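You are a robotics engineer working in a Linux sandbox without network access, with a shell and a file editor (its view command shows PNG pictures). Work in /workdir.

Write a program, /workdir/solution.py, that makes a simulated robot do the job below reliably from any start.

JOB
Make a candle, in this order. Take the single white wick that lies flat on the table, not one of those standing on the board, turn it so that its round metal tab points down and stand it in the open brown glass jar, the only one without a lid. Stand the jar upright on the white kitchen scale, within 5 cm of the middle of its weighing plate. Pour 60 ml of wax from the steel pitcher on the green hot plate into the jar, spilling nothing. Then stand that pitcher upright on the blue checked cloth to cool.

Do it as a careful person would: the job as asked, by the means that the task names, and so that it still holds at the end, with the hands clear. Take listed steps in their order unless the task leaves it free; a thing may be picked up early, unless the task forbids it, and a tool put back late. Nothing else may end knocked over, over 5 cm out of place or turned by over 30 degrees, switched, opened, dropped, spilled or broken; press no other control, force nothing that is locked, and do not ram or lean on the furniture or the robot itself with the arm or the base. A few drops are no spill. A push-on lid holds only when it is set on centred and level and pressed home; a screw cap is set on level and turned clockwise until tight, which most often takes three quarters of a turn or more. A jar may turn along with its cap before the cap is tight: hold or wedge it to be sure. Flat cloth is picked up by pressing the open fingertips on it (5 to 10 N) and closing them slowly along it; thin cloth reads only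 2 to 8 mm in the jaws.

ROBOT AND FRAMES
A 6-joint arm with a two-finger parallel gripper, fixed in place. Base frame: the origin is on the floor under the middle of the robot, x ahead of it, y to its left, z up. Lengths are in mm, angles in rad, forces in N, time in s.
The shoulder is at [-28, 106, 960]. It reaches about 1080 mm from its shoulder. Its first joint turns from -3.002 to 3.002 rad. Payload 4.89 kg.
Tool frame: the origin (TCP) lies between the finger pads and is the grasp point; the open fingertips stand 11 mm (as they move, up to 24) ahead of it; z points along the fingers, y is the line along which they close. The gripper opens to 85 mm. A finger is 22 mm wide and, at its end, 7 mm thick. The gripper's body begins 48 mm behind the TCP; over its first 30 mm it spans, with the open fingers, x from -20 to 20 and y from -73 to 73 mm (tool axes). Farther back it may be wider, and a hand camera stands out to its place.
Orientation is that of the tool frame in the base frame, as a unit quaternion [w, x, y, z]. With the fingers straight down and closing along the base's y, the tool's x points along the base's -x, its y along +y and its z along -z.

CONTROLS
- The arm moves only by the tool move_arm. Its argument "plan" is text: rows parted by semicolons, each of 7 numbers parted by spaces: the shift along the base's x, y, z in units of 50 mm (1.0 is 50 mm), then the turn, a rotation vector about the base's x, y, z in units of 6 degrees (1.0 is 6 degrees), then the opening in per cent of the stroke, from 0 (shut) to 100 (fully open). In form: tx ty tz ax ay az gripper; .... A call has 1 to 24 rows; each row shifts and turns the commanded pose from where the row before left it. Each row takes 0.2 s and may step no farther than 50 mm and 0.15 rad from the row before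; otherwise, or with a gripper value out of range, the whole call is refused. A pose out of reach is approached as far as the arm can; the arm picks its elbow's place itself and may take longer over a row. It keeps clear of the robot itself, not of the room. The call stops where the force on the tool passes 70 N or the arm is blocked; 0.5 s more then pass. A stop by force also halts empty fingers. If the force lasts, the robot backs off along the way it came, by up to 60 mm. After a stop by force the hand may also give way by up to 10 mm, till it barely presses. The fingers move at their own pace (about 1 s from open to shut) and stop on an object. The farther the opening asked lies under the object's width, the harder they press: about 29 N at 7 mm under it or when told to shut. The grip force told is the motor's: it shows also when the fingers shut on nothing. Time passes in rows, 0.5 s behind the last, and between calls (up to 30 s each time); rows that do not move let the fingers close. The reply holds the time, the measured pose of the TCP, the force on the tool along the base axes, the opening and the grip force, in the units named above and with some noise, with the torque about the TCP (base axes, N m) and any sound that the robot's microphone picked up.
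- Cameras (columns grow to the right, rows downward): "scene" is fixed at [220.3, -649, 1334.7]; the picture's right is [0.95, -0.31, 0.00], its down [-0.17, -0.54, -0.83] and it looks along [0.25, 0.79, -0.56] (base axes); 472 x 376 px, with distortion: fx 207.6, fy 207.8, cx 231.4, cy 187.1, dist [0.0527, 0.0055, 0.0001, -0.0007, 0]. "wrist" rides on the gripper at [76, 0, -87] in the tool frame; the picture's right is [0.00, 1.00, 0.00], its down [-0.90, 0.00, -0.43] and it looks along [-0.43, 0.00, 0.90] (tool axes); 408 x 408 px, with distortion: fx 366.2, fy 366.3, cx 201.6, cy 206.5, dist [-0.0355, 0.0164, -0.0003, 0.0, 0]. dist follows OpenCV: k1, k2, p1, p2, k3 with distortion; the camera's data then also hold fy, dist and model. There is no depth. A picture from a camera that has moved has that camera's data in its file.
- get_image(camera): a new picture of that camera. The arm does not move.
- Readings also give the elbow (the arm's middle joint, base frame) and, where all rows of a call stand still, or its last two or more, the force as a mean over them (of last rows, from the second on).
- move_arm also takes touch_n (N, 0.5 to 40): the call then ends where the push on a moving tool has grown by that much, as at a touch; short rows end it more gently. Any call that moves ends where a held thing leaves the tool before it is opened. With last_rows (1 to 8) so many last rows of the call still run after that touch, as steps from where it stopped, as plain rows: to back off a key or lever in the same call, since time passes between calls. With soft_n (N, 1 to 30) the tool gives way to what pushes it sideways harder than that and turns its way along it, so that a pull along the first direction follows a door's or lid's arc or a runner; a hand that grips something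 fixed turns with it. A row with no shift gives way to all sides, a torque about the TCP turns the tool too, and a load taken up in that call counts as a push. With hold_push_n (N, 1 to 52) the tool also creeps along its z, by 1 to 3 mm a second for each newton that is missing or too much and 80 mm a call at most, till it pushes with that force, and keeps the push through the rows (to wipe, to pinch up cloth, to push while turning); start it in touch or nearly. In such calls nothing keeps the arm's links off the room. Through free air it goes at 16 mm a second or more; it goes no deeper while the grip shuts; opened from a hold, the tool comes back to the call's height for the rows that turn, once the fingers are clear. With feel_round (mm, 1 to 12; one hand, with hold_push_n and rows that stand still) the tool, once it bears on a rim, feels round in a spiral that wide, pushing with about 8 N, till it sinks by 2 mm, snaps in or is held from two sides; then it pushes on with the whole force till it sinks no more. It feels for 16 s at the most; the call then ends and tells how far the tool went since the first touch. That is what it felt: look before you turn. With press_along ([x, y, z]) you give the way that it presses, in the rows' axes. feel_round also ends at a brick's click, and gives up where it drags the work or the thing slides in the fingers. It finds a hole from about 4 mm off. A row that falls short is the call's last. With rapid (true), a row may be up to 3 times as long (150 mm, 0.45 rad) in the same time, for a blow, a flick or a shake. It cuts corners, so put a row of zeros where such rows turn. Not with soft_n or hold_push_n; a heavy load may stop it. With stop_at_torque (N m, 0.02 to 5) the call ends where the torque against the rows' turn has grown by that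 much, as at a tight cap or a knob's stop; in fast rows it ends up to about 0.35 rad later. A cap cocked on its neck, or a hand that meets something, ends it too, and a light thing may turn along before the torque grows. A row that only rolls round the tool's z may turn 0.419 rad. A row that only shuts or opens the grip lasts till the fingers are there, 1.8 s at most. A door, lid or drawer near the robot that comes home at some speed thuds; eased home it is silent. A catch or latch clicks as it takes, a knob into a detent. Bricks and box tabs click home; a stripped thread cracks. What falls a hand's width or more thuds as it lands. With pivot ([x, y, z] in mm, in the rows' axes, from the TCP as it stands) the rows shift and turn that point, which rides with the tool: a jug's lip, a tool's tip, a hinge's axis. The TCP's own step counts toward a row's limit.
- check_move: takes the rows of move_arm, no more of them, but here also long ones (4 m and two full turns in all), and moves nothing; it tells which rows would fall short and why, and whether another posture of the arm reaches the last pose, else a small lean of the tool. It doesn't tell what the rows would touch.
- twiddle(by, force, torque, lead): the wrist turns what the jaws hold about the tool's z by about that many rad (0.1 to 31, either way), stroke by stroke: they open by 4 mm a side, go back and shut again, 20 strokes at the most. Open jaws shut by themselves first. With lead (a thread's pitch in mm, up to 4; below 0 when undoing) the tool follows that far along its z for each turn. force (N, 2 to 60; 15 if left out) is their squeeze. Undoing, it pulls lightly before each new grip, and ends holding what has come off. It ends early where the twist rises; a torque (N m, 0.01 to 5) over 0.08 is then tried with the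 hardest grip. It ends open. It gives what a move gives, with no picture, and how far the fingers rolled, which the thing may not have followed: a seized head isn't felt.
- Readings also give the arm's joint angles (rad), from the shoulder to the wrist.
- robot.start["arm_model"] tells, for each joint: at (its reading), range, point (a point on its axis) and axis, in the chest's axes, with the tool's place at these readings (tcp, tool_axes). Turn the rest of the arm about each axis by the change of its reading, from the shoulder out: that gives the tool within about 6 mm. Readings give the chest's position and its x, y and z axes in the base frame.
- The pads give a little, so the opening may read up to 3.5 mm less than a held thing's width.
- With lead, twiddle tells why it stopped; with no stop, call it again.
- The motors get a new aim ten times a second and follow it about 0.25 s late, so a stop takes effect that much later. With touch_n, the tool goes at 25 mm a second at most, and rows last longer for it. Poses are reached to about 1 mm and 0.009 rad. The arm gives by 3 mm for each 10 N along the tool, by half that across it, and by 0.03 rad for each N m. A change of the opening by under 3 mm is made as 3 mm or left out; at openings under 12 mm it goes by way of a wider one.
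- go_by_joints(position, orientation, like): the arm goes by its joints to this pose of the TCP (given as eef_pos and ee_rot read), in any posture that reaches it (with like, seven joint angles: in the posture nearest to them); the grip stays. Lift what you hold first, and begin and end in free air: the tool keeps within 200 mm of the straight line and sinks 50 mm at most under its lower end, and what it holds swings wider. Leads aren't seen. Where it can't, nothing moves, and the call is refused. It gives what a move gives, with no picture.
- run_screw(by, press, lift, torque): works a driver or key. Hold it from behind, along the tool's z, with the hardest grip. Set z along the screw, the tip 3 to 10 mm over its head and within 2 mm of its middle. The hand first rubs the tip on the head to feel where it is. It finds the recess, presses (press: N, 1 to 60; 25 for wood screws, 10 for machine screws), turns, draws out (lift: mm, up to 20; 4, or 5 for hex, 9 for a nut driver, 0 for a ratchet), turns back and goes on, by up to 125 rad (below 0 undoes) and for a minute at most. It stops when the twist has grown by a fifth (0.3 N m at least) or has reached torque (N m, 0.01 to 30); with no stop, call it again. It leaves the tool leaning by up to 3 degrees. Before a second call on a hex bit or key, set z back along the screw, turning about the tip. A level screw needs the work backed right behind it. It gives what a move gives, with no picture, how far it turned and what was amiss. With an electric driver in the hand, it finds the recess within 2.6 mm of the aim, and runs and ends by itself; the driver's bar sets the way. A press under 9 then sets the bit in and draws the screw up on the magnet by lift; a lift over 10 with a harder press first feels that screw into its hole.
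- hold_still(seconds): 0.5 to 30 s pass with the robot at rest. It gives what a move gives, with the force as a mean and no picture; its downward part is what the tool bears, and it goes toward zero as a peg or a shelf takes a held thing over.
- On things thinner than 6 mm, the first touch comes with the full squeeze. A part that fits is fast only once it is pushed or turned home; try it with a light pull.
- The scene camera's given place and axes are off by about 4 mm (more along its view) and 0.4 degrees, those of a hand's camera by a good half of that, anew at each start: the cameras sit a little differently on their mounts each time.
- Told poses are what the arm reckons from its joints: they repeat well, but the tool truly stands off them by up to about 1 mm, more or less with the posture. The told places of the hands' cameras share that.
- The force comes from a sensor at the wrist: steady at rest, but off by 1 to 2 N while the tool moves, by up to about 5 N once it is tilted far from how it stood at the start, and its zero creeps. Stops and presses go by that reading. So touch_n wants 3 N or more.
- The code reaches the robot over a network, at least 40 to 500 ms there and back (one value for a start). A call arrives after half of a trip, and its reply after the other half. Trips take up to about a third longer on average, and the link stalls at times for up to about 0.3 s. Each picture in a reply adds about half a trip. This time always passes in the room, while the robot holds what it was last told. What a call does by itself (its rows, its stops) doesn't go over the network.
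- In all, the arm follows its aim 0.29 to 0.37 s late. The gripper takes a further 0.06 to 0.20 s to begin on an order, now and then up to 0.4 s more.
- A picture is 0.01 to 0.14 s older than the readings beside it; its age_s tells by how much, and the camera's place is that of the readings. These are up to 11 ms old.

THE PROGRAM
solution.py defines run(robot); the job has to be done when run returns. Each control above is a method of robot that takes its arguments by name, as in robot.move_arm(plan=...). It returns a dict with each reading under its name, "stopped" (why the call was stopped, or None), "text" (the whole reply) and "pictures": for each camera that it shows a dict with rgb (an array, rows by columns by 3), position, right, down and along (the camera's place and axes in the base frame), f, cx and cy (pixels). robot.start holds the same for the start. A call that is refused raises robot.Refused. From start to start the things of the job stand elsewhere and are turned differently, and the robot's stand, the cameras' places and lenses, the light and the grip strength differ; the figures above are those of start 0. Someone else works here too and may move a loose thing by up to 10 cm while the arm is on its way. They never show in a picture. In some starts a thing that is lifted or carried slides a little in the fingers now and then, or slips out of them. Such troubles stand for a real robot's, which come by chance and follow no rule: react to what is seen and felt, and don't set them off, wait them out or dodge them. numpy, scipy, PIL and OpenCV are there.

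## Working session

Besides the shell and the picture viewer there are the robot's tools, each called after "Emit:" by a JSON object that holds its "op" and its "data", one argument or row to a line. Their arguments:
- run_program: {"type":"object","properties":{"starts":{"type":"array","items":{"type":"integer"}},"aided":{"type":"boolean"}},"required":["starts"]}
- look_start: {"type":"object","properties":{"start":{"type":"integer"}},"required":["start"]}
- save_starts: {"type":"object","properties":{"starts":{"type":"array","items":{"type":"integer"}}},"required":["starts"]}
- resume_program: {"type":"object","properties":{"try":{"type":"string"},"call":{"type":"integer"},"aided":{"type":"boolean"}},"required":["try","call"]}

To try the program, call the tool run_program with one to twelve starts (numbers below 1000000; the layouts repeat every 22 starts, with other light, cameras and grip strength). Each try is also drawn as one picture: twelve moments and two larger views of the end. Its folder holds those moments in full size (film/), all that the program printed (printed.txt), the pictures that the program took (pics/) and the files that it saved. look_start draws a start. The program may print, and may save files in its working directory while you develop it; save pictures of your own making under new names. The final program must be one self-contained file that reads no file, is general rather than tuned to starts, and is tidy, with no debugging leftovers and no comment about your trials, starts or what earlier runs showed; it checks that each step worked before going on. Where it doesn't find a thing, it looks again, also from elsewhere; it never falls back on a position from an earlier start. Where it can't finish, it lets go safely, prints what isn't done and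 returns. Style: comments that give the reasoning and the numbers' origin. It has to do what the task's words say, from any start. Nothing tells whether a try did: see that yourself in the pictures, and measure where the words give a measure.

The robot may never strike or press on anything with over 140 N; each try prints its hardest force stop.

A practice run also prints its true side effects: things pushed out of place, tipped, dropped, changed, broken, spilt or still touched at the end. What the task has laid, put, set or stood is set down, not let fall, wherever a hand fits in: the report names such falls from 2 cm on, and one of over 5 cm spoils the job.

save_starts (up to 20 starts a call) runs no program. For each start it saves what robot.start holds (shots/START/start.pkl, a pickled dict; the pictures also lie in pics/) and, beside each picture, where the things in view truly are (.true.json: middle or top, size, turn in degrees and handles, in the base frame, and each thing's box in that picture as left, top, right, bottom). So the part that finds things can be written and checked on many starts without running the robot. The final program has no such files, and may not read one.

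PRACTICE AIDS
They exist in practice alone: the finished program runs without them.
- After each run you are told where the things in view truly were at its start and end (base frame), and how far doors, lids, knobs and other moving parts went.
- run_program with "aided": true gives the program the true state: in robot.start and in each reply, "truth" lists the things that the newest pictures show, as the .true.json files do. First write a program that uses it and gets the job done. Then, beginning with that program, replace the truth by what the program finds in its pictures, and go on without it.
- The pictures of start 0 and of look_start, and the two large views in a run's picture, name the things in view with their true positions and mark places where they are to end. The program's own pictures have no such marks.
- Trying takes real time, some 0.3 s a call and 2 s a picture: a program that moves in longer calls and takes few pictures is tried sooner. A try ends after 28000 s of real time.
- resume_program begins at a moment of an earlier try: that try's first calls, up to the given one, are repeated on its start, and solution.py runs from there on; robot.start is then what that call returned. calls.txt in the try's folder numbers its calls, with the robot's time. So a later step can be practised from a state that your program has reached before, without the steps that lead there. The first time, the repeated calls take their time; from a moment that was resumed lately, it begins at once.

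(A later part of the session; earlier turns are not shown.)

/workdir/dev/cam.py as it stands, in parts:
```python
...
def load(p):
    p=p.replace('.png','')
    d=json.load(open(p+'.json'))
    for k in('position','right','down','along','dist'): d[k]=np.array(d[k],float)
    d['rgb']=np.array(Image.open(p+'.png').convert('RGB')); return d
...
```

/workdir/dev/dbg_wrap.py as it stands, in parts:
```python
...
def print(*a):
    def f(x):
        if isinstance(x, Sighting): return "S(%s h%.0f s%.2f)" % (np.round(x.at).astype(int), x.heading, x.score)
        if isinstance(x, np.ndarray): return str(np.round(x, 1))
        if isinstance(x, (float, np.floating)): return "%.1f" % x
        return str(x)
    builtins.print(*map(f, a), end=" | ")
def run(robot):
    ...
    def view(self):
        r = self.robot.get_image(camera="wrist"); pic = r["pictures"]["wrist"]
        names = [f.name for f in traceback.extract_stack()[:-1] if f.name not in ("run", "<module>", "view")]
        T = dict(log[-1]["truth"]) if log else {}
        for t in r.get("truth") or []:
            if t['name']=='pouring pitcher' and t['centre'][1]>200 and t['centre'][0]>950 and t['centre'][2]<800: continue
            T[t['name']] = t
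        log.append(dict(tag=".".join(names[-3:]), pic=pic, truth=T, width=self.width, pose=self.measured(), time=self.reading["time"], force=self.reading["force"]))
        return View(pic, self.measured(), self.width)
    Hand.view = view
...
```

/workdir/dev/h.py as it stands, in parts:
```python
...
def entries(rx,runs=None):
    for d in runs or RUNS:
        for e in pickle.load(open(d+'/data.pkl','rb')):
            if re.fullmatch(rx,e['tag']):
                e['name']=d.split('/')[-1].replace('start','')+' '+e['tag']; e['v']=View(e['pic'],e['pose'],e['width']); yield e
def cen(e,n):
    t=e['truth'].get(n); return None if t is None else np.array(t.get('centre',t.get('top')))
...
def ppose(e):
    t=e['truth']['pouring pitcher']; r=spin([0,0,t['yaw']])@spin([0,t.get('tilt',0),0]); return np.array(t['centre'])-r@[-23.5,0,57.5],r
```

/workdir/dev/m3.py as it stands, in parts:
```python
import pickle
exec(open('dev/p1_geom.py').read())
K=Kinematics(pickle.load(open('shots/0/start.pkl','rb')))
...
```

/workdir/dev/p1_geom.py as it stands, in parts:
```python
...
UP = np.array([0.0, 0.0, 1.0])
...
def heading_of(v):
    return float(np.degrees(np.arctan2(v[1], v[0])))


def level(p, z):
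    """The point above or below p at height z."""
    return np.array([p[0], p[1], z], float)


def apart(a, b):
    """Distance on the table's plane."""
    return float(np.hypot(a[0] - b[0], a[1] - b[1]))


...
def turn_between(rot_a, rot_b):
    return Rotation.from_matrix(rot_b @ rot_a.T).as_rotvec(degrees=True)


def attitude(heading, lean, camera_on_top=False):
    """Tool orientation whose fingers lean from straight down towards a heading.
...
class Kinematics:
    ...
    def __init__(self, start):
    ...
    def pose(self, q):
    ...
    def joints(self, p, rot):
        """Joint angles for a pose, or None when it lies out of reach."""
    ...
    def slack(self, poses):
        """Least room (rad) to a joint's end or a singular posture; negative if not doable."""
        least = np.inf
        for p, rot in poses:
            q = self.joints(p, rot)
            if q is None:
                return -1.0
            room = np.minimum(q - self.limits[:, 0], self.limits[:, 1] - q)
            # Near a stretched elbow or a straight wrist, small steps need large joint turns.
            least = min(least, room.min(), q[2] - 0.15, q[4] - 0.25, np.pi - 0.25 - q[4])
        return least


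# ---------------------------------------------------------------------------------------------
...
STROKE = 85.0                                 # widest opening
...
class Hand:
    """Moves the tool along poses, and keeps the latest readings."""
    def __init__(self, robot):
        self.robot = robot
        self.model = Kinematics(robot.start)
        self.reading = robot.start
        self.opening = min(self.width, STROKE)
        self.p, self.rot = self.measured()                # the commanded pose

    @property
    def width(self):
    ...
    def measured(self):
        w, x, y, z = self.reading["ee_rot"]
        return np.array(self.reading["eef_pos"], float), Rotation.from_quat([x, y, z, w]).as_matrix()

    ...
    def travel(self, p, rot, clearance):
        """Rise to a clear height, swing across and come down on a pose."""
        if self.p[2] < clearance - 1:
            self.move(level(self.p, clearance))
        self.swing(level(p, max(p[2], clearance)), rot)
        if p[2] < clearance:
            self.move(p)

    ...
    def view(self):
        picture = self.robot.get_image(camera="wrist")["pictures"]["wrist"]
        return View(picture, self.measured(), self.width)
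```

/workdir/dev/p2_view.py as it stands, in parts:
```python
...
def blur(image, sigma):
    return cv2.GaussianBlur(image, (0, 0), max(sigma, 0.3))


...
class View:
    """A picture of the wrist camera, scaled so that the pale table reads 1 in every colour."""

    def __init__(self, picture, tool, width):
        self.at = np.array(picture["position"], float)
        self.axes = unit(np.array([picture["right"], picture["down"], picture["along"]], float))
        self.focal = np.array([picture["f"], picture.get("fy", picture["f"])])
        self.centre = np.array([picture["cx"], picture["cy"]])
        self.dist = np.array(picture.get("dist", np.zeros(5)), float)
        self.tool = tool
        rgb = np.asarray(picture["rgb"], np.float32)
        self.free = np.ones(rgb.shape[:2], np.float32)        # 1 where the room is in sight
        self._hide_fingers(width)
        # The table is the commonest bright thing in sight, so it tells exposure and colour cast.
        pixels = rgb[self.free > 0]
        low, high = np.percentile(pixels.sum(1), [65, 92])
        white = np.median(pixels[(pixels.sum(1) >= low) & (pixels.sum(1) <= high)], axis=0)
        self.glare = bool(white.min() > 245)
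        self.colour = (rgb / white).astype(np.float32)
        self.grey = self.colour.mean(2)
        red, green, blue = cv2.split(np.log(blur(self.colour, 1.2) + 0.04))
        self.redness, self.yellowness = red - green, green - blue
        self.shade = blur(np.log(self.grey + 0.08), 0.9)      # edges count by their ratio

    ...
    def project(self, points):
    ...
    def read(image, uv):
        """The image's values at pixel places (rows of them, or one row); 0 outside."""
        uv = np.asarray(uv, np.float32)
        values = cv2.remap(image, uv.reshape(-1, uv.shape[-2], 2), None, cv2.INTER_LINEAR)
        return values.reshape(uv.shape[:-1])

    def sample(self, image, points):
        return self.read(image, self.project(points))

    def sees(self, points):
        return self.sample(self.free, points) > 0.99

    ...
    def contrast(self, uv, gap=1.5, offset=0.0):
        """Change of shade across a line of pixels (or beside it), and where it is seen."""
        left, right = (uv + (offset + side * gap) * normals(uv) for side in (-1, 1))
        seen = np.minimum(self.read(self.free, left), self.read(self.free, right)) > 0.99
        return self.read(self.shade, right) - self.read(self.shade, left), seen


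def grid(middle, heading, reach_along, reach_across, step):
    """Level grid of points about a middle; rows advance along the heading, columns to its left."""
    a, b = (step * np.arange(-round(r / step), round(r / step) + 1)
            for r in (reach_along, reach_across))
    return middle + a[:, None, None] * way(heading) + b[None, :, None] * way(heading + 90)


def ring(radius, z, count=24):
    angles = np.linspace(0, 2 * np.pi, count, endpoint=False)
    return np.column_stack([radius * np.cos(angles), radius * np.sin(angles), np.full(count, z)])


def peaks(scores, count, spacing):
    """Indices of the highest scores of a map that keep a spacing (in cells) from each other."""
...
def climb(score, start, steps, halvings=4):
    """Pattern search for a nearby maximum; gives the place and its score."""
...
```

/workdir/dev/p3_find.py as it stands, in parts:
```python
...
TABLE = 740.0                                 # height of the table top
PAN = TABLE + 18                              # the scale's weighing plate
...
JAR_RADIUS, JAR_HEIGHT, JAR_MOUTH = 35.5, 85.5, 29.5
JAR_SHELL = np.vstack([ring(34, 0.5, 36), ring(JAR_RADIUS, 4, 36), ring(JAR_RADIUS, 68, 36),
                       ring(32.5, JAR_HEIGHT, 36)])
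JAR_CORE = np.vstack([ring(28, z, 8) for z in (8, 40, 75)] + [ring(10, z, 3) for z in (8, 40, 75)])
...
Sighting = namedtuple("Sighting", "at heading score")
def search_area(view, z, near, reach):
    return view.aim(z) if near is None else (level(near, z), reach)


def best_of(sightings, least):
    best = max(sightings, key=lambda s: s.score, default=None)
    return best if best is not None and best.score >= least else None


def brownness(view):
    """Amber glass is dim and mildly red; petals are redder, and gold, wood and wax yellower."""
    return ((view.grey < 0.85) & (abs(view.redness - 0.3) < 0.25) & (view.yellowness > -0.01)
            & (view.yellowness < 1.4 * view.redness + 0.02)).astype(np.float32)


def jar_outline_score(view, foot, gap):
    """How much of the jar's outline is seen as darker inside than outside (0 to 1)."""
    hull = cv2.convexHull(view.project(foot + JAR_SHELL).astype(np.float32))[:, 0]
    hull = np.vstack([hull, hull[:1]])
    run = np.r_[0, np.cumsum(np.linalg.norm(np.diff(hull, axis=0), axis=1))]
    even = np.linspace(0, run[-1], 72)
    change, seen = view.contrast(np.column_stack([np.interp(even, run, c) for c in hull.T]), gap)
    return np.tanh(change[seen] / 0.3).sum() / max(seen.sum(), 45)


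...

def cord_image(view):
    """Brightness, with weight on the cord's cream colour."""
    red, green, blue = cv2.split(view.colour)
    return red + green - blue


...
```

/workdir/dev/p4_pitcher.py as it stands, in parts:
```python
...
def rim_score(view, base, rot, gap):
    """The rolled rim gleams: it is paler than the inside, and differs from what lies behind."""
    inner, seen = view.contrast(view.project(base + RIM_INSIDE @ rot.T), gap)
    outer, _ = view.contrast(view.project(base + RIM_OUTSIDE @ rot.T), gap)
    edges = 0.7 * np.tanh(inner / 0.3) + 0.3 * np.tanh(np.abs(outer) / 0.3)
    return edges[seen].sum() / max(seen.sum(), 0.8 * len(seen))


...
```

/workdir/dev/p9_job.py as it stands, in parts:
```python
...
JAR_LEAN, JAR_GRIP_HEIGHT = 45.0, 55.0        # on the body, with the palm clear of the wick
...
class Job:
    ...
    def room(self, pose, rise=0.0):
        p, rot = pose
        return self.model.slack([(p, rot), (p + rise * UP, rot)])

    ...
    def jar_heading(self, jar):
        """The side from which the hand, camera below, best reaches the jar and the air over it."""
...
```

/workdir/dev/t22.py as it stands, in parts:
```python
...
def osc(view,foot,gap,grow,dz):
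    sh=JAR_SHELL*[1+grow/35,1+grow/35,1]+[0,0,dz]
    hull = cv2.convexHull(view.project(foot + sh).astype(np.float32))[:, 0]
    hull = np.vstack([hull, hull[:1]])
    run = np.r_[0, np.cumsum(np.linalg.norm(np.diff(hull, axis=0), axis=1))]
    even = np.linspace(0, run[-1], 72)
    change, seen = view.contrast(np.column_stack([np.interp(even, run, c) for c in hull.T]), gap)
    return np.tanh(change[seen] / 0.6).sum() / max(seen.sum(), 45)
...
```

```bash
cd /workdir; cat > dev/t23.py <<'E'
exec(open('/workdir/dev/h.py').read())
exec(open('/workdir/dev/t22.py').read().split("for d,ii")[0].split("\n",1)[1])
import collections
R=collections.defaultdict(dict)
for e in entries('jar_top|pitcher_top'):
    v=e['v']; n=e['name'].split()[0]
    if e['tag']=='jar_top':
        c=cen(e,'candle jar'); foot=level(c,TABLE)
        x2,s2=max((climb(lambda x: osc(v,foot+[x[0],x[1],0],1.5,x[2],0),[a,b,z],[1,1,.3],3) for a in(-3,0,3) for b in (-3,0,3) for z in (0,1)),key=lambda c:c[1])
        R[n]['jar%']=round(100*x2[2]/35,1); R[n]['f']=round(e['pic']['f'],1); R[n]['dist']=np.round(e['pic']['dist'],3)[:2]
    else:
        b,r=ppose(e)
        x,s=max((climb(lambda x: rim_score(v,b+x,r,1.5),[a,b_,z],[1,1,2],3) for a in(-3,0,3) for b_ in (-3,0,3) for z in (-5,0,5)),key=lambda c:c[1])
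        R[n]['pit%']=round(100*x[2]/np.linalg.norm(v.at-b-[0,0,115]),1)
for k,a in R.items(): print(k,a)
E
python3 dev/t23.py
```

```text
018_1 {'jar%': np.float64(0.9), 'f': 366.2, 'dist': array([-0.036,  0.016]), 'pit%': np.float64(0.8)}
018_2 {'jar%': np.float64(-1.3), 'f': 366.2, 'dist': array([-0.036,  0.016]), 'pit%': np.float64(-0.6)}
018_3 {'jar%': np.float64(-1.4), 'f': 366.2, 'dist': array([-0.036,  0.016]), 'pit%': np.float64(-1.9)}
018_5 {'jar%': np.float64(0.2), 'f': 366.2, 'dist': array([-0.036,  0.016]), 'pit%': np.float64(0.6)}
019_10 {'jar%': np.float64(2.0), 'f': 366.2, 'dist': array([-0.036,  0.016])}
019_12 {'jar%': np.float64(0.3), 'f': 366.2, 'dist': array([-0.036,  0.016]), 'pit%': np.float64(0.4)}
019_13 {'jar%': np.float64(-0.4), 'f': 366.2, 'dist': array([-0.036,  0.016]), 'pit%': np.float64(-0.6)}
019_14 {'jar%': np.float64(0.6), 'f': 366.2, 'dist': array([-0.036,  0.016]), 'pit%': np.float64(1.0)}
019_15 {'jar%': np.float64(-2.1), 'f': 366.2, 'dist': array([-0.036,  0.016])}
019_2 {'jar%': np.float64(-1.2), 'f': 366.2, 'dist': array([-0.036,  0.016]), 'pit%': np.float64(-1.2)}
019_4 {'jar%': np.float64(0.1), 'f': 366.2, 'dist': array([-0.036,  0.016])}
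019_7 {'jar%': np.float64(1.8), 'f': 366.2, 'dist': array([-0.036,  0.016]), 'pit%': np.float64(2.0)}
019_8 {'jar%': np.float64(2.4), 'f': 366.2, 'dist': array([-0.036,  0.016])}
019_9 {'jar%': np.float64(0.7), 'f': 366.2, 'dist': array([-0.036,  0.016]), 'pit%': np.float64(0.8)}
013_5 {'jar%': np.float64(0.3), 'f': 366.2, 'dist': array([-0.036,  0.016]), 'pit%': np.float64(0.2)}
013_1 {'jar%': np.float64(0.9), 'f': 366.2, 'dist': array([-0.036,  0.016]), 'pit%': np.float64(2.0)}
```

```bash
cd /workdir; ls runs/026_start11; sed -n 66,92p runs/026_start11/calls.txt | cut -c1-330; cat runs/026_start11/printed.txt | cut -c1-900
```

```text
calls.txt
data.pkl
film
film.png
pics
printed.txt
solution.py
66 120.5 s move_arm
67 121.3 s move_arm
68 121.4 s get_image
69 122.8 s move_arm
70 125.8 s move_arm
71 126.9 s move_arm
72 126.9 s get_image
73 127.8 s move_arm
74 133.3 s move_arm
75 134.8 s move_arm
76 136.0 s move_arm
77 136.0 s get_image
78 138.4 s move_arm
79 140.8 s move_arm
80 142.9 s move_arm
81 148.3 s move_arm
82 151.6 s move_arm
83 153.1 s move_arm
84 155.1 s move_arm
85 156.4 s move_arm
86 161.7 s move_arm
87 161.7 s get_image
88 163.3 s move_arm
89 163.4 s get_image
90 165.8 s move_arm
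91 169.5 s move_arm
92 169.6 s get_image
wick 49.3 [48.5 -4. ] | wick touch 849.8 | wick lean 2.3 | Trouble (stand the jar on the scale): the arm stopped short: out of reach | jar S([802 498 758] h0 s0.92) S([779 493 758] h-0 s0.81) 196 0.0 | turn S([1023   78  814] h-138 s0.76) -1 50 -60 | turn S([1000  128  814] h108 s0.76) -1 -30 -60 | turn S([999 129 814] h80 s0.79) -1 35 0 | pour heading 80.5 13.5 | jar again S([800 497 758] h0 s0.85) | 60.0 210 | 62.0 232 | 63.5 249 | poured 54 | cloth [ 706.6 -228.8  740. ] S([ 707 -229  740] h0 s0.26) 5.5 | end S([ 707 -229  740] h0 s0.58) S([ 709 -223  741] h6 s0.69) | The candle is made. | 
```

```bash
cd /workdir; cat > dev/t24.py <<'E'
exec(open('/workdir/dev/h.py').read())
L=pickle.load(open('/workdir/runs/026_start11/data.pkl','rb'))
for i in range(12,21):
    e=L[i]; print(i,e['tag'],round(e['time'],1),e['pose'][0].round(),e['pose'][1][:,2].round(2),cen(e,'candle jar'))
E
python3 dev/t24.py; sed -n 52,66p runs/026_start11/calls.txt | tr '\n' ';'
```

```text
12 _run_code.stand_wick.place_wick 82.2 [408. 250. 958.] [ 0.71 -0.35 -0.62] [434. 240. 783.]
13 locate.locate.look 99.6 [419. 228. 977.] [-0.11 -0.07 -0.99] [434. 240. 783.]
14 locate.locate.look 107.2 [705. 487. 988.] [ 0.58  0.05 -0.81] [434. 240. 783.]
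15 locate.locate.look 112.8 [360. 233. 958.] [ 0.69  0.03 -0.72] [434. 240. 783.]
16 locate.locate.look 121.3 [709. 489. 987.] [ 0.58  0.04 -0.81] [434. 240. 783.]
17 locate.locate.look 126.9 [360. 234. 957.] [ 0.69  0.02 -0.73] [434. 240. 783.]
18 _run_code.jar_to_scale.move_jar 136.0 [373. 276. 865.] [ 0.63 -0.32 -0.7 ] [434. 240. 783.]
19 locate.locate.look 161.7 [734. 440. 988.] [ 0.37  0.44 -0.82] [802. 495. 801.]
20 locate.locate.look 163.3 [750. 438. 976.] [ 0.45  0.52 -0.73] [802. 495. 801.]
52 99.6 s move_arm;53 99.6 s get_image;54 101.3 s move_arm;55 106.4 s move_arm;56 107.2 s move_arm;57 107.3 s get_image;58 108.7 s move_arm;59 111.8 s move_arm;60 112.8 s move_arm;61 112.8 s get_image;62 114.0 s move_arm;63 115.0 s move_arm;64 116.4 s hold_still;65 117.4 s move_arm;66 120.5 s move_arm;
```

```bash
cd /workdir; cp solution.py /tmp/sol_026.py; cat > /tmp/tail.py <<'E'
def run(robot):
    import pickle
    st=pickle.load(open('/workdir/shots/0/start.pkl','rb')) if False else None
    print(sorted(robot.start.keys()))
    job=Job(robot); hand=job.hand
    print(hand.p, hand.reading['joint angles'], hand.model.joints(hand.p,hand.rot))
    jar=np.array([434.+2.2,240-3.2,740])
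    rot = attitude(job.jar_heading(jar), JAR_LEAN)
    grip = jar + JAR_GRIP_HEIGHT * UP
    old=robot.move_arm
    def _send(self, rows, **o):
        percent = min(100.0, 100.0 * self.opening / STROKE)
        plan = "; ".join(" ".join(f"{v:.5f}" for v in (*(shift / 50), *(turn / 6), percent)) for shift, turn in rows)
        print(len(rows), robot.check_move(plan=plan)['text'][:400])
        self.reading = self.robot.move_arm(plan=plan, **o); print(self.reading['text'][:700])
    Hand._send=_send
    try: hand.travel(grip - 100 * rot[:, 2], rot, TABLE + 220)
    except Trouble as t: print(t)
E
cd dev; cat p1_geom.py p2_view.py p3_find.py p5_scale.py p6_misc.py p4_pitcher.py p7_look.py p8_hold.py p9_job.py /tmp/tail.py > ../solution.py
```

```text
(no output)
```

Emit:
{"op": "resume_program", "data": {
  "try": "026_start11",
  "call": 61
}}

```text
start 11: the program ran to its end; ended at 122 s after 8 calls; force stops 0; side effects: none; picture: runs/027_start11/film.png
truly, at the start (base frame, mm): waxed wick middle [495.0, 106.0, 745.0], turned -90.0 degrees; candle jar middle [434.0, 240.0, 783.0], turned 116.0 degrees; kitchen scale pan top [778.0, 490.0, 758.0], turned -90.0 degrees; pouring pitcher middle [1040.0, 90.0, 871.0], turned -139.0 degrees; cleaning cloth middle [700.0, -237.0, 741.0], its own corners [[565.0, -115.0, 741.0], [579.0, -371.0, 741.0], [834.0, -360.0, 741.0], [823.0, -101.0, 742.0]], 100% lying open; kitchen scale tare button middle [674.0, 435.0, 759.0], slid to -0.0 (shut 0.0, open 2.0)
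truly, at the end (base frame, mm): waxed wick middle [429.0, 243.0, 805.0], turned -162.0 degrees; candle jar middle [434.0, 240.0, 783.0], turned 116.0 degrees; kitchen scale pan top [778.0, 490.0, 758.0], turned -90.0 degrees; pouring pitcher middle [1040.0, 90.0, 871.0], turned -139.0 degrees; cleaning cloth middle [700.0, -237.0, 741.0], its own corners [[565.0, -115.0, 741.0], [579.0, -371.0, 741.0], [834.0, -360.0, 741.0], [823.0, -101.0, 742.0]], 100% lying open; jar lid middle [500.0, 550.0, 747.0], turned -90.0 degrees; soy wax block middle [722.0, 288.0, 751.0], turned -93.0 degrees; soy wax block middle [725.0, 230.0, 751.0], turned -82.0 degrees; soy wax block middle [728.0, 172.0, 751.0], turned -84.0 degrees; wax tray middle [750.0, 230.0, 749.0], turned -87.0 degrees; soy wax block middle [772.0, 288.0, 751.0], turned -86.0 degrees; soy wax block middle [775.0, 230.0, 751.0], turned -88.0 degrees; soy wax block middle [778.0, 172.0, 751.0], turned -90.0 degrees; teaspoon middle [660.0, -20.0, 747.0], turned -80.0 degrees
truly, parts that move: kitchen scale tare button slides from 0 (shut) to 2 (open) mm: -0 at the start, -0 to -0 on the way, -0 at the end; heat dial turns from 0 (shut) to 150 (open) degrees: 0 at the start, 0 to 0 on the way, 0 at the end; spray bottle trigger turns from 0 (shut) to 20 (open) degrees: -0 at the start, -0 to -0 on the way, -0 at the end
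['arm_model', 'chest axes', 'chest position', 'ee_rot', 'eef_pos', 'elbow', 'force', 'gripper_force', 'joint angles', 'pictures', 'stopped', 'taken', 'text', 'time', 'width', 'wrist_torque']
[359.9 232.7 957.5] [0.499, -0.229, 0.0, 2.695, 3.176, 1.88, -2.8] [ 0.49922595 -0.2281467   2.6962252   3.1776252   1.87824211 -2.80013581]
1 every row is in reach
time: 113.8
eef_pos: [360.8, 233.4, 960.2]
ee_rot: [-0.009, 0.928, 0.02, 0.372]
force: [1.6, -1.6, 1.3]
wrist_torque: [0.17, 0.25, 0.15]
width: 85.1
gripper_force: 0.1
joint angles: [0.501, -0.234, 0.0, 2.69, 3.164, 1.88, -2.8]
elbow: [-29.9, -41.0, 1373.0]
joints allow a turn about the tool's z of: [5.76, -0.175]
chest position: [0.1, 0.0, 959.9]
chest axes: [[1.0, 0.0, 0.0], [0.0, 1.0, 0.0], [0.0, 0.0, 1.0]]
24 every row is in reach
time: 119.3
eef_pos: [373.8, 262.0, 960.1]
ee_rot: [0.332, -0.013, 0.93, -0.155]
force: [2.2, -1.2, 3.5]
wrist_torque: [0.21, 0.51, -0.01]
width: 85.1
gripper_force: 0.1
joint angles: [0.738, -0.054, 0.0, 2.428, 2.728, 2.248, 0.586]
elbow: [38.1, -10.1, 1384.0]
joints allow a turn about the tool's z of: [2.443, -3.491]
chest position: [0.1, 0.0, 959.9]
chest axes: [[1.0, 0.0, 0.0], [0.0, 1.0, 0.0], [0.0, 0.0, 1.0]]
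4 every row is in reach
time: 120.8
eef_pos: [374.3, 270.8, 959.6]
ee_rot: [0.373, 0.223, 0.896, -0.091]
force: [1.9, -1.1, 3.4]
wrist_torque: [0.21, 0.48, 0.0]
width: 85.1
gripper_force: 0.1
joint angles: [0.784, -0.009, 0.0, 2.389, 2.674, 2.314, 1.154]
elbow: [51.9, 2.1, 1384.9]
joints allow a turn about the tool's z of: [1.92, -4.189]
chest position: [0.1, 0.0, 959.9]
chest axes: [[1.0, 0.0, 0.0], [0.0, 1.0, 0.0], [0.0, 0.0, 1.0]]
3 every row is in reach
time: 122.1
eef_pos: [373.9, 270.5, 865.1]
ee_rot: [0.373, 0.222, 0.896, -0.092]
force: [2.3, -0.7, 2.8]
wrist_torque: [0.15, 0.45, -0.05]
width: 85.1
gripper_force: 0.1
joint angles: [0.784, 0.276, 0.0, 2.473, 3.042, 2.314, 1.154]
elbow: [137.0, 87.0, 1369.1]
joints allow a turn about the tool's z of: [1.92, -4.189]
chest position: [0.1, 0.0, 959.9]
chest axes: [[1.0, 0.0, -0.0001], [0.0, 1.0, -0.0001], [0.0001, 0.0001, 1.0]]
```

```bash
cd /workdir; cat > solution.py <<'E'
def run(robot):
    print(robot.start['text']); print(robot.start['arm_model']['range'])
E
```

```text
(no output)
```

Emit:
{"op": "resume_program", "data": {
  "try": "026_start11",
  "call": 63
}}

```text
start 11: the program ran to its end; ended at 115 s after 0 calls; force stops 0; side effects: none; picture: runs/028_start11/film.png
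truly, at the start (base frame, mm): waxed wick middle [495.0, 106.0, 745.0], turned -90.0 degrees; candle jar middle [434.0, 240.0, 783.0], turned 116.0 degrees; kitchen scale pan top [778.0, 490.0, 758.0], turned -90.0 degrees; pouring pitcher middle [1040.0, 90.0, 871.0], turned -139.0 degrees; cleaning cloth middle [700.0, -237.0, 741.0], its own corners [[565.0, -115.0, 741.0], [579.0, -371.0, 741.0], [834.0, -360.0, 741.0], [823.0, -101.0, 742.0]], 100% lying open; kitchen scale tare button middle [674.0, 435.0, 759.0], slid to -0.0 (shut 0.0, open 2.0)
truly, at the end (base frame, mm): waxed wick middle [429.0, 243.0, 805.0], turned -162.0 degrees; candle jar middle [434.0, 240.0, 783.0], turned 116.0 degrees; kitchen scale pan top [778.0, 490.0, 758.0], turned -90.0 degrees; pouring pitcher middle [1040.0, 90.0, 871.0], turned -139.0 degrees; cleaning cloth middle [700.0, -237.0, 741.0], its own corners [[565.0, -115.0, 741.0], [579.0, -371.0, 741.0], [834.0, -360.0, 741.0], [823.0, -101.0, 742.0]], 100% lying open
truly, parts that move: kitchen scale tare button slides from 0 (shut) to 2 (open) mm: -0 at the start, -0 to -0 on the way, -0 at the end
time: 115.0
eef_pos: [347.7, 236.1, 1036.8]
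ee_rot: [-0.009, 0.928, 0.02, 0.372]
force: [1.7, -1.0, 2.1]
wrist_torque: [0.1, 0.34, 0.08]
width: 85.1
gripper_force: 0.0
joint angles: [0.539, -0.489, 0.0, 2.559, 2.768, 1.906, -2.768]
elbow: [-115.2, -97.1, 1335.0]
out of reach, approached as far as the arm can: row 2 (row 2: the arm would meet the robot's body; short by 32.0 mm and 0.0 rad)
joints allow a turn about the tool's z of: [5.76, -0.175]
chest position: [0.1, 0.0, 959.9]
chest axes: [[1.0, 0.0, 0.0], [0.0, 1.0, 0.0], [0.0, 0.0, 1.0]]
[[-2.96706, 2.96706], [-1.65806, 1.95477], [0.0, 0.0], [0.03491, 2.86234], [-1.15192, 4.76475], [-2.96706, 2.96706], [-3.05433, 3.05433]]
```

```bash
cd /workdir; cat > /tmp/tail.py <<'E'
def run(robot):
    hand=Hand(robot); m=hand.model
    print(m.base,m.upper_arm,m.forearm,m.offset,m.wrist,m.tool)
    def check(p,rot):
        q0,q1=m.joints(hand.p,hand.rot),m.joints(p,rot)
        if q1 is None: return None
        path=[m.pose(q) for q in np.linspace(q0,q1,20)]
        rows=[(b[0]-a[0],turn_between(a[1],b[1])) for a,b in zip(path,path[1:])]
        plan = "; ".join(" ".join(f"{v:.5f}" for v in (*(shift / 50), *(turn / 6), 100)) for shift, turn in rows)
        return robot.check_move(plan=plan)['text']
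    for y in (50,240,400):
      for z in (850,1000,1150):
        out=[]
        for lean,top in ((45,True),(45,False),(0,False),(-15,False)):
            rot=attitude(heading_of(np.array([400,y-106,0])),lean,top); last=None
            for x in range(500,99,-20):
                p=np.array([x,y,z],float)
                if m.slack([(p,rot)])<0.05: why='slack'; break
                t=check(p,rot)
                if 'every row' not in t: why='body' if 'body' in t else t[:60]; break
                last=p
            else: why='none'
            c=p-m.tool*rot[:,2]; q=m.joints(p,rot)
            out.append('%d%s x%d %s r%.0f z%.0f q1 %.2f q2 %.2f'%(lean,'T' if top else 'B',x,why,apart(c,m.base),c[2],q[1],q[2]))
        print(y,z,' | '.join(out))
E
cd dev; cat p1_geom.py /tmp/tail.py > ../solution.py
```

```text
(no output)
```

Emit:
{"op": "resume_program", "data": {
  "try": "026_start11",
  "call": 57
}}

```text
start 11: the program crashed; ended at 111 s after 75 calls; force stops 0; side effects: none; picture: runs/029_start11/film.png
truly, at the start (base frame, mm): waxed wick middle [495.0, 106.0, 745.0], turned -90.0 degrees; candle jar middle [434.0, 240.0, 783.0], turned 116.0 degrees; kitchen scale pan top [778.0, 490.0, 758.0], turned -90.0 degrees; pouring pitcher middle [1040.0, 90.0, 871.0], turned -139.0 degrees; cleaning cloth middle [700.0, -237.0, 741.0], its own corners [[565.0, -115.0, 741.0], [579.0, -371.0, 741.0], [834.0, -360.0, 741.0], [823.0, -101.0, 742.0]], 100% lying open; kitchen scale tare button middle [674.0, 435.0, 759.0], slid to -0.0 (shut 0.0, open 2.0)
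truly, at the end (base frame, mm): candle jar middle [434.0, 240.0, 783.0], turned 116.0 degrees; kitchen scale pan top [778.0, 490.0, 758.0], turned -90.0 degrees; pouring pitcher middle [1040.0, 90.0, 871.0], turned -139.0 degrees; cleaning cloth middle [700.0, -237.0, 741.0], its own corners [[565.0, -115.0, 741.0], [579.0, -371.0, 741.0], [834.0, -360.0, 741.0], [823.0, -101.0, 742.0]], 100% lying open; kitchen scale tare button middle [674.0, 435.0, 759.0], slid to -0.0 (shut 0.0, open 2.0); kitchen scale middle [760.0, 490.0, 749.0], turned -90.0 degrees; pen middle [761.0, 630.0, 744.0], turned 6.0 degrees; pen middle [753.0, 666.0, 744.0], turned 1.0 degrees; soy wax block middle [722.0, 288.0, 751.0], turned -93.0 degrees; soy wax block middle [772.0, 288.0, 751.0], turned -86.0 degrees; jar lid middle [500.0, 550.0, 747.0], turned -90.0 degrees; pen middle [745.0, 702.0, 744.0], turned -4.0 degrees; rubber stamp middle [890.0, 670.0, 779.0], turned -90.0 degrees; blotter strip middle [930.0, 580.0, 740.0], turned -86.0 degrees; soy wax block middle [725.0, 230.0, 751.0], turned -82.0 degrees; wax tray middle [750.0, 230.0, 749.0], turned -87.0 degrees
truly, parts that move: kitchen scale tare button slides from 0 (shut) to 2 (open) mm: -0 at the start, -0 to -0 on the way, -0 at the end; heat dial turns from 0 (shut) to 150 (open) degrees: 0 at the start, 0 to 0 on the way, 0 at the end; spray bottle trigger turns from 0 (shut) to 20 (open) degrees: -0 at the start, -0 to -0 on the way, -0 at the end
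[ 60.1   0.  959.9] 424.9905363858316 392.0619714970521 134.04117999999997 99.98515 242.11306000000002
50 850 45T x500 slack r280 z1021 q1 0.45 q2 2.72 | 45B x460 slack r242 z1021 q1 0.48 q2 2.83 | 0B x260 body r206 z1092 q1 -0.77 q2 2.80 | -15B x240 body r245 z1084 q1 -0.54 q2 2.69
50 1000 45T x500 slack r280 z1171 q1 -0.26 q2 2.59 | 45B x380 body r167 z1171 q1 -0.98 q2 2.79 | 0B x220 body r168 z1242 q1 -1.11 q2 2.44 | -15B x200 body r206 z1234 q1 -0.89 q2 2.38
Traceback (most recent call last):
  File "solution.py", line 263, in run
    out.append('%d%s x%d %s r%.0f z%.0f q1 %.2f q2 %.2f'%(lean,'T' if top else 'B',x,why,apart(c,m.base),c[2],q[1],q[2]))
                                                                                                              ~^^^
TypeError: 'NoneType' object is not subscriptable
```

```bash
cd /workdir; cat > /tmp/tail.py <<'E'
def run(robot):
    hand=Hand(robot); m=hand.model
    def check(p,rot):
        q0,q1=m.joints(hand.p,hand.rot),m.joints(p,rot)
        path=[m.pose(q) for q in np.linspace(q0,q1,20)]
        rows=[(b[0]-a[0],turn_between(a[1],b[1])) for a,b in zip(path,path[1:])]
        plan = "; ".join(" ".join(f"{v:.5f}" for v in (*(shift / 50), *(turn / 6), 100)) for shift, turn in rows)
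        return robot.check_move(plan=plan)['text']
    rng=np.random.default_rng(0); R=[]
    while len(R)<500:
        p=rng.uniform([150,-150,780],[560,500,1250]); rot=attitude(heading_of(p-m.base)+rng.uniform(-70,70),rng.uniform(-30,60),rng.random()<.5)
        if m.slack([(p,rot)])<0.08: continue
        q=m.joints(p,rot)
        if q[1]>0.1 and q[2]<2.5: continue
        try: t=check(p,rot)
        except robot.Refused: continue
        c=p-m.tool*rot[:,2]
        R.append([0 if 'every row' in t else 1 if 'body' in t else 2,*q,apart(c,m.base),c[2],*p])
    R=np.array(R); np.save('R.npy',R); print(np.bincount(R[:,0].astype(int)))
    np.set_printoptions(suppress=True,linewidth=200)
    B=R[R[:,0]>0]; print(B[np.argsort(-B[:,2])][:14].round(2))
E
cd dev; cat p1_geom.py /tmp/tail.py > ../solution.py
```

```text
(no output)
```

Emit:
{"op": "resume_program", "data": {
  "try": "026_start11",
  "call": 57
}}

```text
start 11: the program ran to its end; ended at 133 s after 500 calls; force stops 0; side effects: none; picture: runs/030_start11/film.png
truly, at the start (base frame, mm): waxed wick middle [495.0, 106.0, 745.0], turned -90.0 degrees; candle jar middle [434.0, 240.0, 783.0], turned 116.0 degrees; kitchen scale pan top [778.0, 490.0, 758.0], turned -90.0 degrees; pouring pitcher middle [1040.0, 90.0, 871.0], turned -139.0 degrees; cleaning cloth middle [700.0, -237.0, 741.0], its own corners [[565.0, -115.0, 741.0], [579.0, -371.0, 741.0], [834.0, -360.0, 741.0], [823.0, -101.0, 742.0]], 100% lying open; kitchen scale tare button middle [674.0, 435.0, 759.0], slid to -0.0 (shut 0.0, open 2.0)
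truly, at the end (base frame, mm): candle jar middle [434.0, 240.0, 783.0], turned 116.0 degrees; kitchen scale pan top [778.0, 490.0, 758.0], turned -90.0 degrees; pouring pitcher middle [1040.0, 90.0, 871.0], turned -139.0 degrees; cleaning cloth middle [700.0, -237.0, 741.0], its own corners [[565.0, -115.0, 741.0], [579.0, -371.0, 741.0], [834.0, -360.0, 741.0], [823.0, -101.0, 742.0]], 100% lying open; kitchen scale tare button middle [674.0, 435.0, 759.0], slid to -0.0 (shut 0.0, open 2.0); kitchen scale middle [760.0, 490.0, 749.0], turned -90.0 degrees; pen middle [761.0, 630.0, 744.0], turned 6.0 degrees; pen middle [753.0, 666.0, 744.0], turned 1.0 degrees; soy wax block middle [722.0, 288.0, 751.0], turned -93.0 degrees; soy wax block middle [772.0, 288.0, 751.0], turned -86.0 degrees; jar lid middle [500.0, 550.0, 747.0], turned -90.0 degrees; pen middle [745.0, 702.0, 744.0], turned -4.0 degrees; rubber stamp middle [890.0, 670.0, 779.0], turned -90.0 degrees; blotter strip middle [930.0, 580.0, 740.0], turned -86.0 degrees; soy wax block middle [725.0, 230.0, 751.0], turned -82.0 degrees; wax tray middle [750.0, 230.0, 749.0], turned -87.0 degrees
truly, parts that move: kitchen scale tare button slides from 0 (shut) to 2 (open) mm: -0 at the start, -0 to -0 on the way, -0 at the end
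[450  50]
[[   1.      1.02   -0.32    1.79    1.37    1.77   -1.1   379.11 1393.78  158.75  327.94 1157.46]
 [   1.      0.9    -0.33    2.17    1.72    1.78    2.11  365.27 1246.15  188.79  294.97 1011.14]
 [   1.      0.85   -0.35    2.16    2.53    1.34   -0.25  338.19 1332.87  225.01  475.96 1156.43]
 [   1.      0.66   -0.35    1.8     1.27    1.7     2.56  366.2  1386.89  231.27  263.58 1150.76]
 [   1.      0.77   -0.36    2.39    2.06    1.45   -1.3   331.01 1188.12  169.85  333.36  947.89]
 [   1.      0.72   -0.39    2.17    2.2     1.52   -0.12  341.28 1310.93  274.07  380.1  1089.44]
 [   1.      0.63   -0.39    1.74    1.09    1.5    -2.88  344.79 1411.35  175.82  272.97 1178.17]
 [   1.      1.17   -0.4     1.84    1.9     1.94    0.62  339.08 1445.93  178.88  397.61 1243.72]
 [   1.      0.66   -0.41    2.59    3.01    1.2     2.82  256.31 1197.99  228.15  410.92 1045.27]
 [   1.      0.92   -0.42    2.36    2.12    1.73   -2.41  321.26 1224.04  186.49  323.6   988.73]
 [   1.      0.6    -0.44    2.23    1.91    1.43    2.3   328.75 1272.74  235.93  325.9  1034.89]
 [   1.      1.23   -0.47    2.3     2.12    2.11   -2.1   313.21 1267.74  166.61  325.8  1068.76]
 [   1.      0.64   -0.48    2.09    1.93    1.89    0.75  318.32 1356.02  315.2   263.59 1138.04]
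 [   1.      1.16   -0.49    2.31    2.6     1.97   -2.77  285.28 1309.15  184.45  391.22 1149.94]]
```

```bash
cd /workdir; python3 - <<'E'
import numpy as np
R=np.load('runs/030_start11/R.npy')
for a in np.arange(-1.2,1.6,0.2):
    S=R[(R[:,1]>=a)&(R[:,1]<a+0.2)]
    if len(S): 
        B=S[S[:,0]>0];O=S[S[:,0]==0]
        print(round(a,1),len(S),'bad max q1',B[:,2].max().round(2) if len(B) else None,'ok min q1',O[:,2].min().round(2) if len(O) else None)
E
python3 - <<'E'
import json,glob,numpy as np
P=set()
for s in range(22):
    for f in glob.glob('/workdir/shots/%d/pics/*scene*.true.json'%s):
        d=json.load(open(f)); L=d if isinstance(d,list) else d.get('things',d)
        T={t['name']:t for t in L}
        print(s,[ (T[n].get('centre'),T[n].get('yaw')) for n in ('candle jar','waxed wick') if n in T])
E
```

```text
-1.2 12 bad max q1 -1.29 ok min q1 -1.2
-1.0 22 bad max q1 -0.9 ok min q1 -1.21
-0.8 45 bad max q1 -0.58 ok min q1 -1.07
-0.6 53 bad max q1 -1.03 ok min q1 -0.95
-0.4 45 bad max q1 -0.88 ok min q1 -1.01
-0.2 48 bad max q1 -0.92 ok min q1 -0.9
-0.0 57 bad max q1 None ok min q1 -1.16
0.2 56 bad max q1 None ok min q1 -1.2
0.4 48 bad max q1 -0.54 ok min q1 -0.9
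0.6 49 bad max q1 -0.35 ok min q1 -0.39
0.8 22 bad max q1 -0.33 ok min q1 -0.21
1.0 17 bad max q1 -0.32 ok min q1 -0.25
1.2 5 bad max q1 -0.47 ok min q1 -0.21
0 [([622.0, 293.0, 783.0], -77.0), ([545.0, 6.0, 745.0], -90.0)]
1 [([344.0, 396.0, 783.0], -168.0), ([445.0, 56.0, 745.0], -90.0)]
2 [([616.0, 84.0, 783.0], -176.0), ([495.0, 6.0, 745.0], -90.0)]
3 [([610.0, 124.0, 783.0], 93.0), ([495.0, 56.0, 745.0], -90.0)]
4 [([583.0, 405.0, 783.0], 79.0), ([545.0, 106.0, 745.0], -90.0)]
5 [([365.0, 284.0, 783.0], 152.0), ([445.0, 6.0, 745.0], -90.0)]
6 [([454.0, 241.0, 783.0], 135.0), ([545.0, 6.0, 745.0], -90.0)]
7 [([382.0, 376.0, 783.0], -137.0)]
8 [([544.0, 235.0, 783.0], 34.0), ([545.0, 56.0, 745.0], -90.0)]
9 [([492.0, 358.0, 783.0], 78.0), ([495.0, 6.0, 745.0], -90.0)]
10 [([609.0, 393.0, 783.0], 88.0), ([545.0, 56.0, 745.0], -90.0)]
11 [([434.0, 240.0, 783.0], 116.0), ([495.0, 106.0, 745.0], -90.0)]
12 [([526.0, 174.0, 783.0], 62.0), ([495.0, 56.0, 745.0], -90.0)]
13 [([536.0, 268.0, 783.0], 5.0), ([495.0, 6.0, 745.0], -90.0)]
14 [([432.0, 342.0, 783.0], -27.0), ([445.0, 106.0, 745.0], -90.0)]
15 [([425.0, 309.0, 783.0], -26.0), ([495.0, 106.0, 745.0], -90.0)]
16 [([589.0, 246.0, 783.0], -115.0), ([495.0, 106.0, 745.0], -90.0)]
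17 [([532.0, 231.0, 783.0], 151.0)]
18 [([594.0, 397.0, 783.0], 105.0), ([495.0, 56.0, 745.0], -90.0)]
19 [([585.0, 254.0, 783.0], -86.0), ([495.0, 56.0, 745.0], -90.0)]
20 [([563.0, 262.0, 783.0], -126.0), ([495.0, 106.0, 745.0], -90.0)]
21 [([407.0, 275.0, 783.0], -56.0), ([445.0, 56.0, 745.0], -90.0)]
```

```bash
cd /workdir; python3 - <<'E'
import re
def sub(f,a,b,c=1):
    s=open(f).read(); assert s.count(a)>=1,(f,a); open(f,'w').write(s.replace(a,b) if c==0 else s.replace(a,b,c))
s=open('dev/p3_find.py').read()
i,j=s.index('def jar_outline_score'),s.index('def cord_image')
s=s[:i]+'''def fit_jar(view, foot):
    """Lay the jar's outline on the picture near a place; gives foot, apparent size and score."""
    uv = view.project(foot + JAR_SHELL).astype(np.float32)
    hull = cv2.convexHull(uv, returnPoints=False)[:, 0]
    hull = np.r_[hull, hull[0]]
    run = np.r_[0, np.cumsum(np.linalg.norm(np.diff(uv[hull], axis=0), axis=1))]
    outline = np.column_stack([np.interp(np.linspace(0, run[-1], 72), run, c)
                               for c in JAR_SHELL[hull].T])

    def score(feet, size):
        """How much of the outline is darker inside than outside (0 to 1)."""
        uv = view.project(feet[:, None] + outline)
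        middle = uv.mean(1, keepdims=True)
        change, seen = view.contrast(middle + size * (uv - middle))
        return (np.tanh(change / 0.35) * seen).sum(1) / np.maximum(seen.sum(1), 45) - abs(size - 1)

    # Seen steeply, the glass is clear but for thin dark lines, so the search has to be dense.
    feet = grid(foot, 0, 21, 21, 1.5).reshape(-1, 3)
    scores = {size: score(feet, size) for size in (0.97, 1.0, 1.03)}
    size = max(scores, key=lambda size: scores[size].max())
    x, value = climb(lambda x: score(level(x, foot[2])[None], x[2])[0],
                     [*feet[scores[size].argmax(), :2], size], [0.8, 0.8, 0.01], 3)
    return level(x, foot[2]), x[2], value


def find_jar(view, near=None):
    """The foot of the upright brown jar; on the table, a brown mouth tells it from lidded ones."""
    brown, floor = brownness(view) * view.free, TABLE if near is None else near[2]
    middle, reach = search_area(view, floor + 40, near, 130)
    feet = grid(level(middle, floor), 0, reach, reach, 7)
    filled = view.sample(brown, feet.reshape(-1, 1, 3) + JAR_CORE).mean(1)
    filled = blur(filled.reshape(feet.shape[:2]), 0.7)
    found = []
    for index in peaks(filled, 3, 8):
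        if filled[index] < 0.25:
            break
        foot, _, score = fit_jar(view, feet[index])
        mouth = foot + np.vstack([ring(r, JAR_HEIGHT, 12) for r in (8, 16, 24)])
        if floor > TABLE or view.sample(brown, mouth).mean() > 0.3:
            found.append(Sighting(foot, 0.0, score))
    return best_of(found, 0.65 if near is None else 0.5)


'''+s[j:]
open('dev/p3_find.py','w').write(s)
sub('dev/p2_view.py','def __init__(self, picture, tool, width):','def __init__(self, picture, tool, width, zoom=1.0):')
sub('dev/p2_view.py','self.focal = np.array([picture["f"], picture.get("fy", picture["f"])])','self.focal = zoom * np.array([picture["f"], picture.get("fy", picture["f"])])')
sub('dev/p1_geom.py','return View(picture, self.measured(), self.width)','return View(picture, self.measured(), self.width, self.zoom)')
sub('dev/p1_geom.py','''        self.p, self.rot = self.measured()                # the commanded pose
''','''        self.p, self.rot = self.measured()                # the commanded pose
        self.zoom = 1.0                                   # the camera's true over told focal length
''')
sub('dev/p1_geom.py','''            least = min(least, room.min(), q[2] - 0.15, q[4] - 0.25, np.pi - 0.25 - q[4])
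''','''            least = min(least, room.min(), q[2] - 0.15, q[4] - 0.25, np.pi - 0.25 - q[4])
            # An upper arm that leans back meets the robot's body, soonest when reaching left.
            least = min(least, q[1] + np.interp(q[0], [0.3, 0.6], [0.6, 0.35]))
''')
sub('dev/dbg_wrap.py','return View(pic, self.measured(), self.width)','return View(pic, self.measured(), self.width, self.zoom)')
sub('dev/dbg_wrap.py','width=self.width,','width=self.width, zoom=self.zoom,')
sub('dev/h.py',"View(e['pic'],e['pose'],e['width'])","View(e['pic'],e['pose'],e['width'],e.get('zoom',1.0))")
E
cat > dev/t1.py <<'E'
exec(open('/workdir/dev/h.py').read())
import collections
R=collections.defaultdict(list); t0=time.time();n=0
Z={}
for e in entries('jar_top'):
    Z[e['name'].split()[0]]=fit_jar(e['v'],level(cen(e,'candle jar'),TABLE))[1]
print({k:round(float(z),3) for k,z in Z.items()})
for e in entries('survey.|jar_top|jar_wick_far|wick_stood|jar_wick_top|jar_pre|jar_left|scale_jar|pitcher_top|cloth_top|scale_top'):
    v=e['v']; c=cen(e,'candle jar'); fl=TABLE if c is None or c[2]<790 else PAN
    if not e['tag'].startswith(('survey','jar_top')): v=View(e['pic'],e['pose'],e['width'],Z[e['name'].split()[0]])
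    near=None if e['tag'].startswith(('survey','pitcher','cloth')) else level(c+[25,-20,0],fl)
    s=find_jar(v,near); n+=1
    vis=0 if c is None else v.sees(level(c,fl)+JAR_SHELL).mean()
    if s is None:
        if vis>0.7 and not(near is None and fl>TABLE): print('MISS',e['name'],round(vis,2))
    elif c is None or apart(s.at,c)>6: print('OFF',e['name'],np.round(s.at),c,round(s.score,2),round(vis,2))
    else: R[e['tag']].append((apart(s.at,c),s.score))
for k,a in R.items(): a=np.array(a); print(k,len(a),'err mean %.1f max %.1f'%(a[:,0].mean(),a[:,0].max()),'score min %.2f'%a[:,1].min())
print((time.time()-t0)/n)
for d,ii in (('026_start4',[5,9,10,11,19,21,23,24,26,34]),('026_start8',[5,11,12,13,15,16,17,18,20,21,22]),('026_start11',[5,11,13,15,17,18,20,30]),('026_start0',[5,9,11,13,14,16])):
    L=pickle.load(open('/workdir/runs/'+d+'/data.pkl','rb')); z=1; o=[]
    for i in ii:
        e=L[i]; v=View(e['pic'],e['pose'],e['width'],z); c=cen(e,'candle jar'); foot=level(c,TABLE if c[2]<790 else PAN)
        f=find_jar(v,foot+[10,-10,0]); o.append((i,f and (round(apart(f.at,foot),1),round(float(f.score),2))))
        if i==5: z=fit_jar(v,f.at)[1]
    print(d,round(z,3),o)
E
python3 dev/t1.py
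```

```text
{'018_1': 1.005, '018_2': 0.995, '018_3': 0.99, '018_5': 1.0, '019_10': 1.015, '019_12': 1.0, '019_13': 1.0, '019_14': 1.005, '019_15': 0.985, '019_2': 0.993, '019_4': 1.0, '019_7': 1.01, '019_8': 1.018, '019_9': 1.005, '013_5': 1.0, '013_1': 1.005}
OFF 018_3 wick_stood [615. 119. 740.] [610. 124. 783.] 0.7 0.96
OFF 018_3 jar_pre [614. 119. 740.] [610. 124. 783.] 0.68 1.0
OFF 018_5 jar_pre [370. 279. 740.] [365. 284. 783.] 0.76 1.0
OFF 019_12 wick_stood [529. 169. 740.] [526. 174. 783.] 0.78 0.98
OFF 019_13 wick_stood [541. 265. 740.] [536. 268. 783.] 0.68 0.94
OFF 013_5 jar_pre [369. 279. 740.] [365. 284. 783.] 0.76 1.0
OFF 013_5 jar_left [737. 386. 758.] [732. 381. 801.] 0.75 1.0
survey3 13 err mean 2.9 max 4.8 score min 0.75
jar_top 16 err mean 2.5 max 5.0 score min 0.92
jar_wick_far 16 err mean 2.2 max 5.3 score min 0.59
wick_stood 13 err mean 2.2 max 4.9 score min 0.54
jar_wick_top 16 err mean 2.1 max 5.1 score min 0.71
jar_pre 9 err mean 2.5 max 5.8 score min 0.56
jar_left 11 err mean 2.8 max 4.8 score min 0.60
scale_jar 12 err mean 2.1 max 3.2 score min 0.58
survey4 4 err mean 3.7 max 4.8 score min 0.81
survey2 4 err mean 3.0 max 5.9 score min 0.82
0.1244735854916868
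026_start4 1.01 [(5, (1.7, 0.91)), (9, (2.2, 0.82)), (10, (1.7, 0.9)), (11, (1.7, 0.82)), (19, (2.0, 0.74)), (21, (1.7, 0.92)), (23, (2.1, 0.91)), (24, (2.3, 0.77)), (26, (2.0, 0.89)), (34, (1.3, 0.5))]
026_start8 1.022 [(5, (2.2, 0.92)), (11, (3.0, 0.93)), (12, (3.5, 0.85)), (13, (3.1, 0.93)), (15, (2.3, 0.94)), (16, (2.4, 0.86)), (17, (2.4, 0.92)), (18, (5.7, 0.75)), (20, (2.6, 0.92)), (21, (3.1, 0.8)), (22, (2.8, 0.91))]
026_start11 1.01 [(5, (2.8, 0.89)), (11, (3.1, 0.75)), (13, (4.1, 0.94)), (15, (4.4, 0.94)), (17, (4.2, 0.94)), (18, (2.0, 0.77)), (20, (3.7, 0.9)), (30, None)]
026_start0 1.0 [(5, (1.7, 0.95)), (9, (3.4, 0.76)), (11, (2.7, 0.93)), (13, (2.6, 0.93)), (14, None), (16, (1.5, 0.93))]
```

```bash
cd /workdir; python3 - <<'E'
s=open('dev/p3_find.py').read()
a=s[s.index('    found = []\n    for index in peaks(filled, 3, 8):'):s.index('    return best_of(found, 0.65 if near')]
b='''    guesses = [feet[index] for index in peaks(filled, 3, 8) if filled[index] > 0.25]
    found = []
    for guess in guesses + ([] if near is None else [near]):
        foot, _, score = fit_jar(view, guess)
        mouth = foot + np.vstack([ring(r, JAR_HEIGHT, 12) for r in (8, 16, 24)])
        is_open = floor > TABLE or view.sample(brown, mouth).mean() > 0.3
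        if is_open and view.sample(brown, foot + JAR_CORE).mean() > 0.15:
            found.append(Sighting(foot, 0.0, score))
'''
s=s.replace(a,b)
s=s.replace('''        return (np.tanh(change / 0.35) * seen).sum(1) / np.maximum(seen.sum(1), 45) - abs(size - 1)
''','''        return (np.tanh(change / 0.35) * seen).sum(1) / np.maximum(seen.sum(1), 45)
''')
open('dev/p3_find.py','w').write(s)
E
python3 dev/t1.py
```

```text
{'018_1': 1.01, '018_2': 0.987, '018_3': 0.985, '018_5': 1.0, '019_10': 1.02, '019_12': 1.002, '019_13': 0.995, '019_14': 1.008, '019_15': 0.978, '019_2': 0.987, '019_4': 1.0, '019_7': 1.018, '019_8': 1.022, '019_9': 1.008, '013_5': 1.002, '013_1': 1.01}
OFF 019_12 wick_stood [529. 169. 740.] [526. 174. 783.] 0.8 0.97
OFF 019_12 jar_pre [529. 168. 740.] [526. 174. 783.] 0.84 1.0
survey3 13 err mean 2.8 max 4.9 score min 0.76
jar_top 16 err mean 2.5 max 5.0 score min 0.92
jar_wick_far 16 err mean 2.1 max 4.9 score min 0.60
wick_stood 15 err mean 2.4 max 5.5 score min 0.57
jar_wick_top 16 err mean 2.1 max 4.8 score min 0.73
jar_pre 11 err mean 2.1 max 5.7 score min 0.59
jar_left 12 err mean 2.7 max 4.8 score min 0.65
scale_jar 12 err mean 2.1 max 3.2 score min 0.59
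survey4 4 err mean 3.6 max 4.2 score min 0.82
survey2 4 err mean 3.2 max 5.9 score min 0.83
0.15457650623490324
026_start4 1.015 [(5, (1.9, 0.92)), (9, (2.1, 0.83)), (10, (1.8, 0.9)), (11, (1.8, 0.82)), (19, (2.1, 0.74)), (21, (1.7, 0.92)), (23, (2.4, 0.91)), (24, (2.3, 0.82)), (26, (2.4, 0.9)), (34, (0.9, 0.51))]
026_start8 1.03 [(5, (2.0, 0.95)), (11, (3.1, 0.94)), (12, (3.9, 0.86)), (13, (3.4, 0.94)), (15, (1.9, 0.95)), (16, (2.1, 0.87)), (17, (2.2, 0.93)), (18, (6.2, 0.78)), (20, (2.3, 0.93)), (21, (2.7, 0.81)), (22, (2.7, 0.92))]
026_start11 1.015 [(5, (2.8, 0.91)), (11, (3.3, 0.75)), (13, (3.9, 0.94)), (15, (4.6, 0.95)), (17, (4.4, 0.95)), (18, (2.1, 0.79)), (20, (3.7, 0.9)), (30, None)]
026_start0 0.998 [(5, (2.0, 0.95)), (9, (3.2, 0.77)), (11, (2.7, 0.93)), (13, (2.8, 0.93)), (14, (11.1, 0.72)), (16, (1.5, 0.94))]
```

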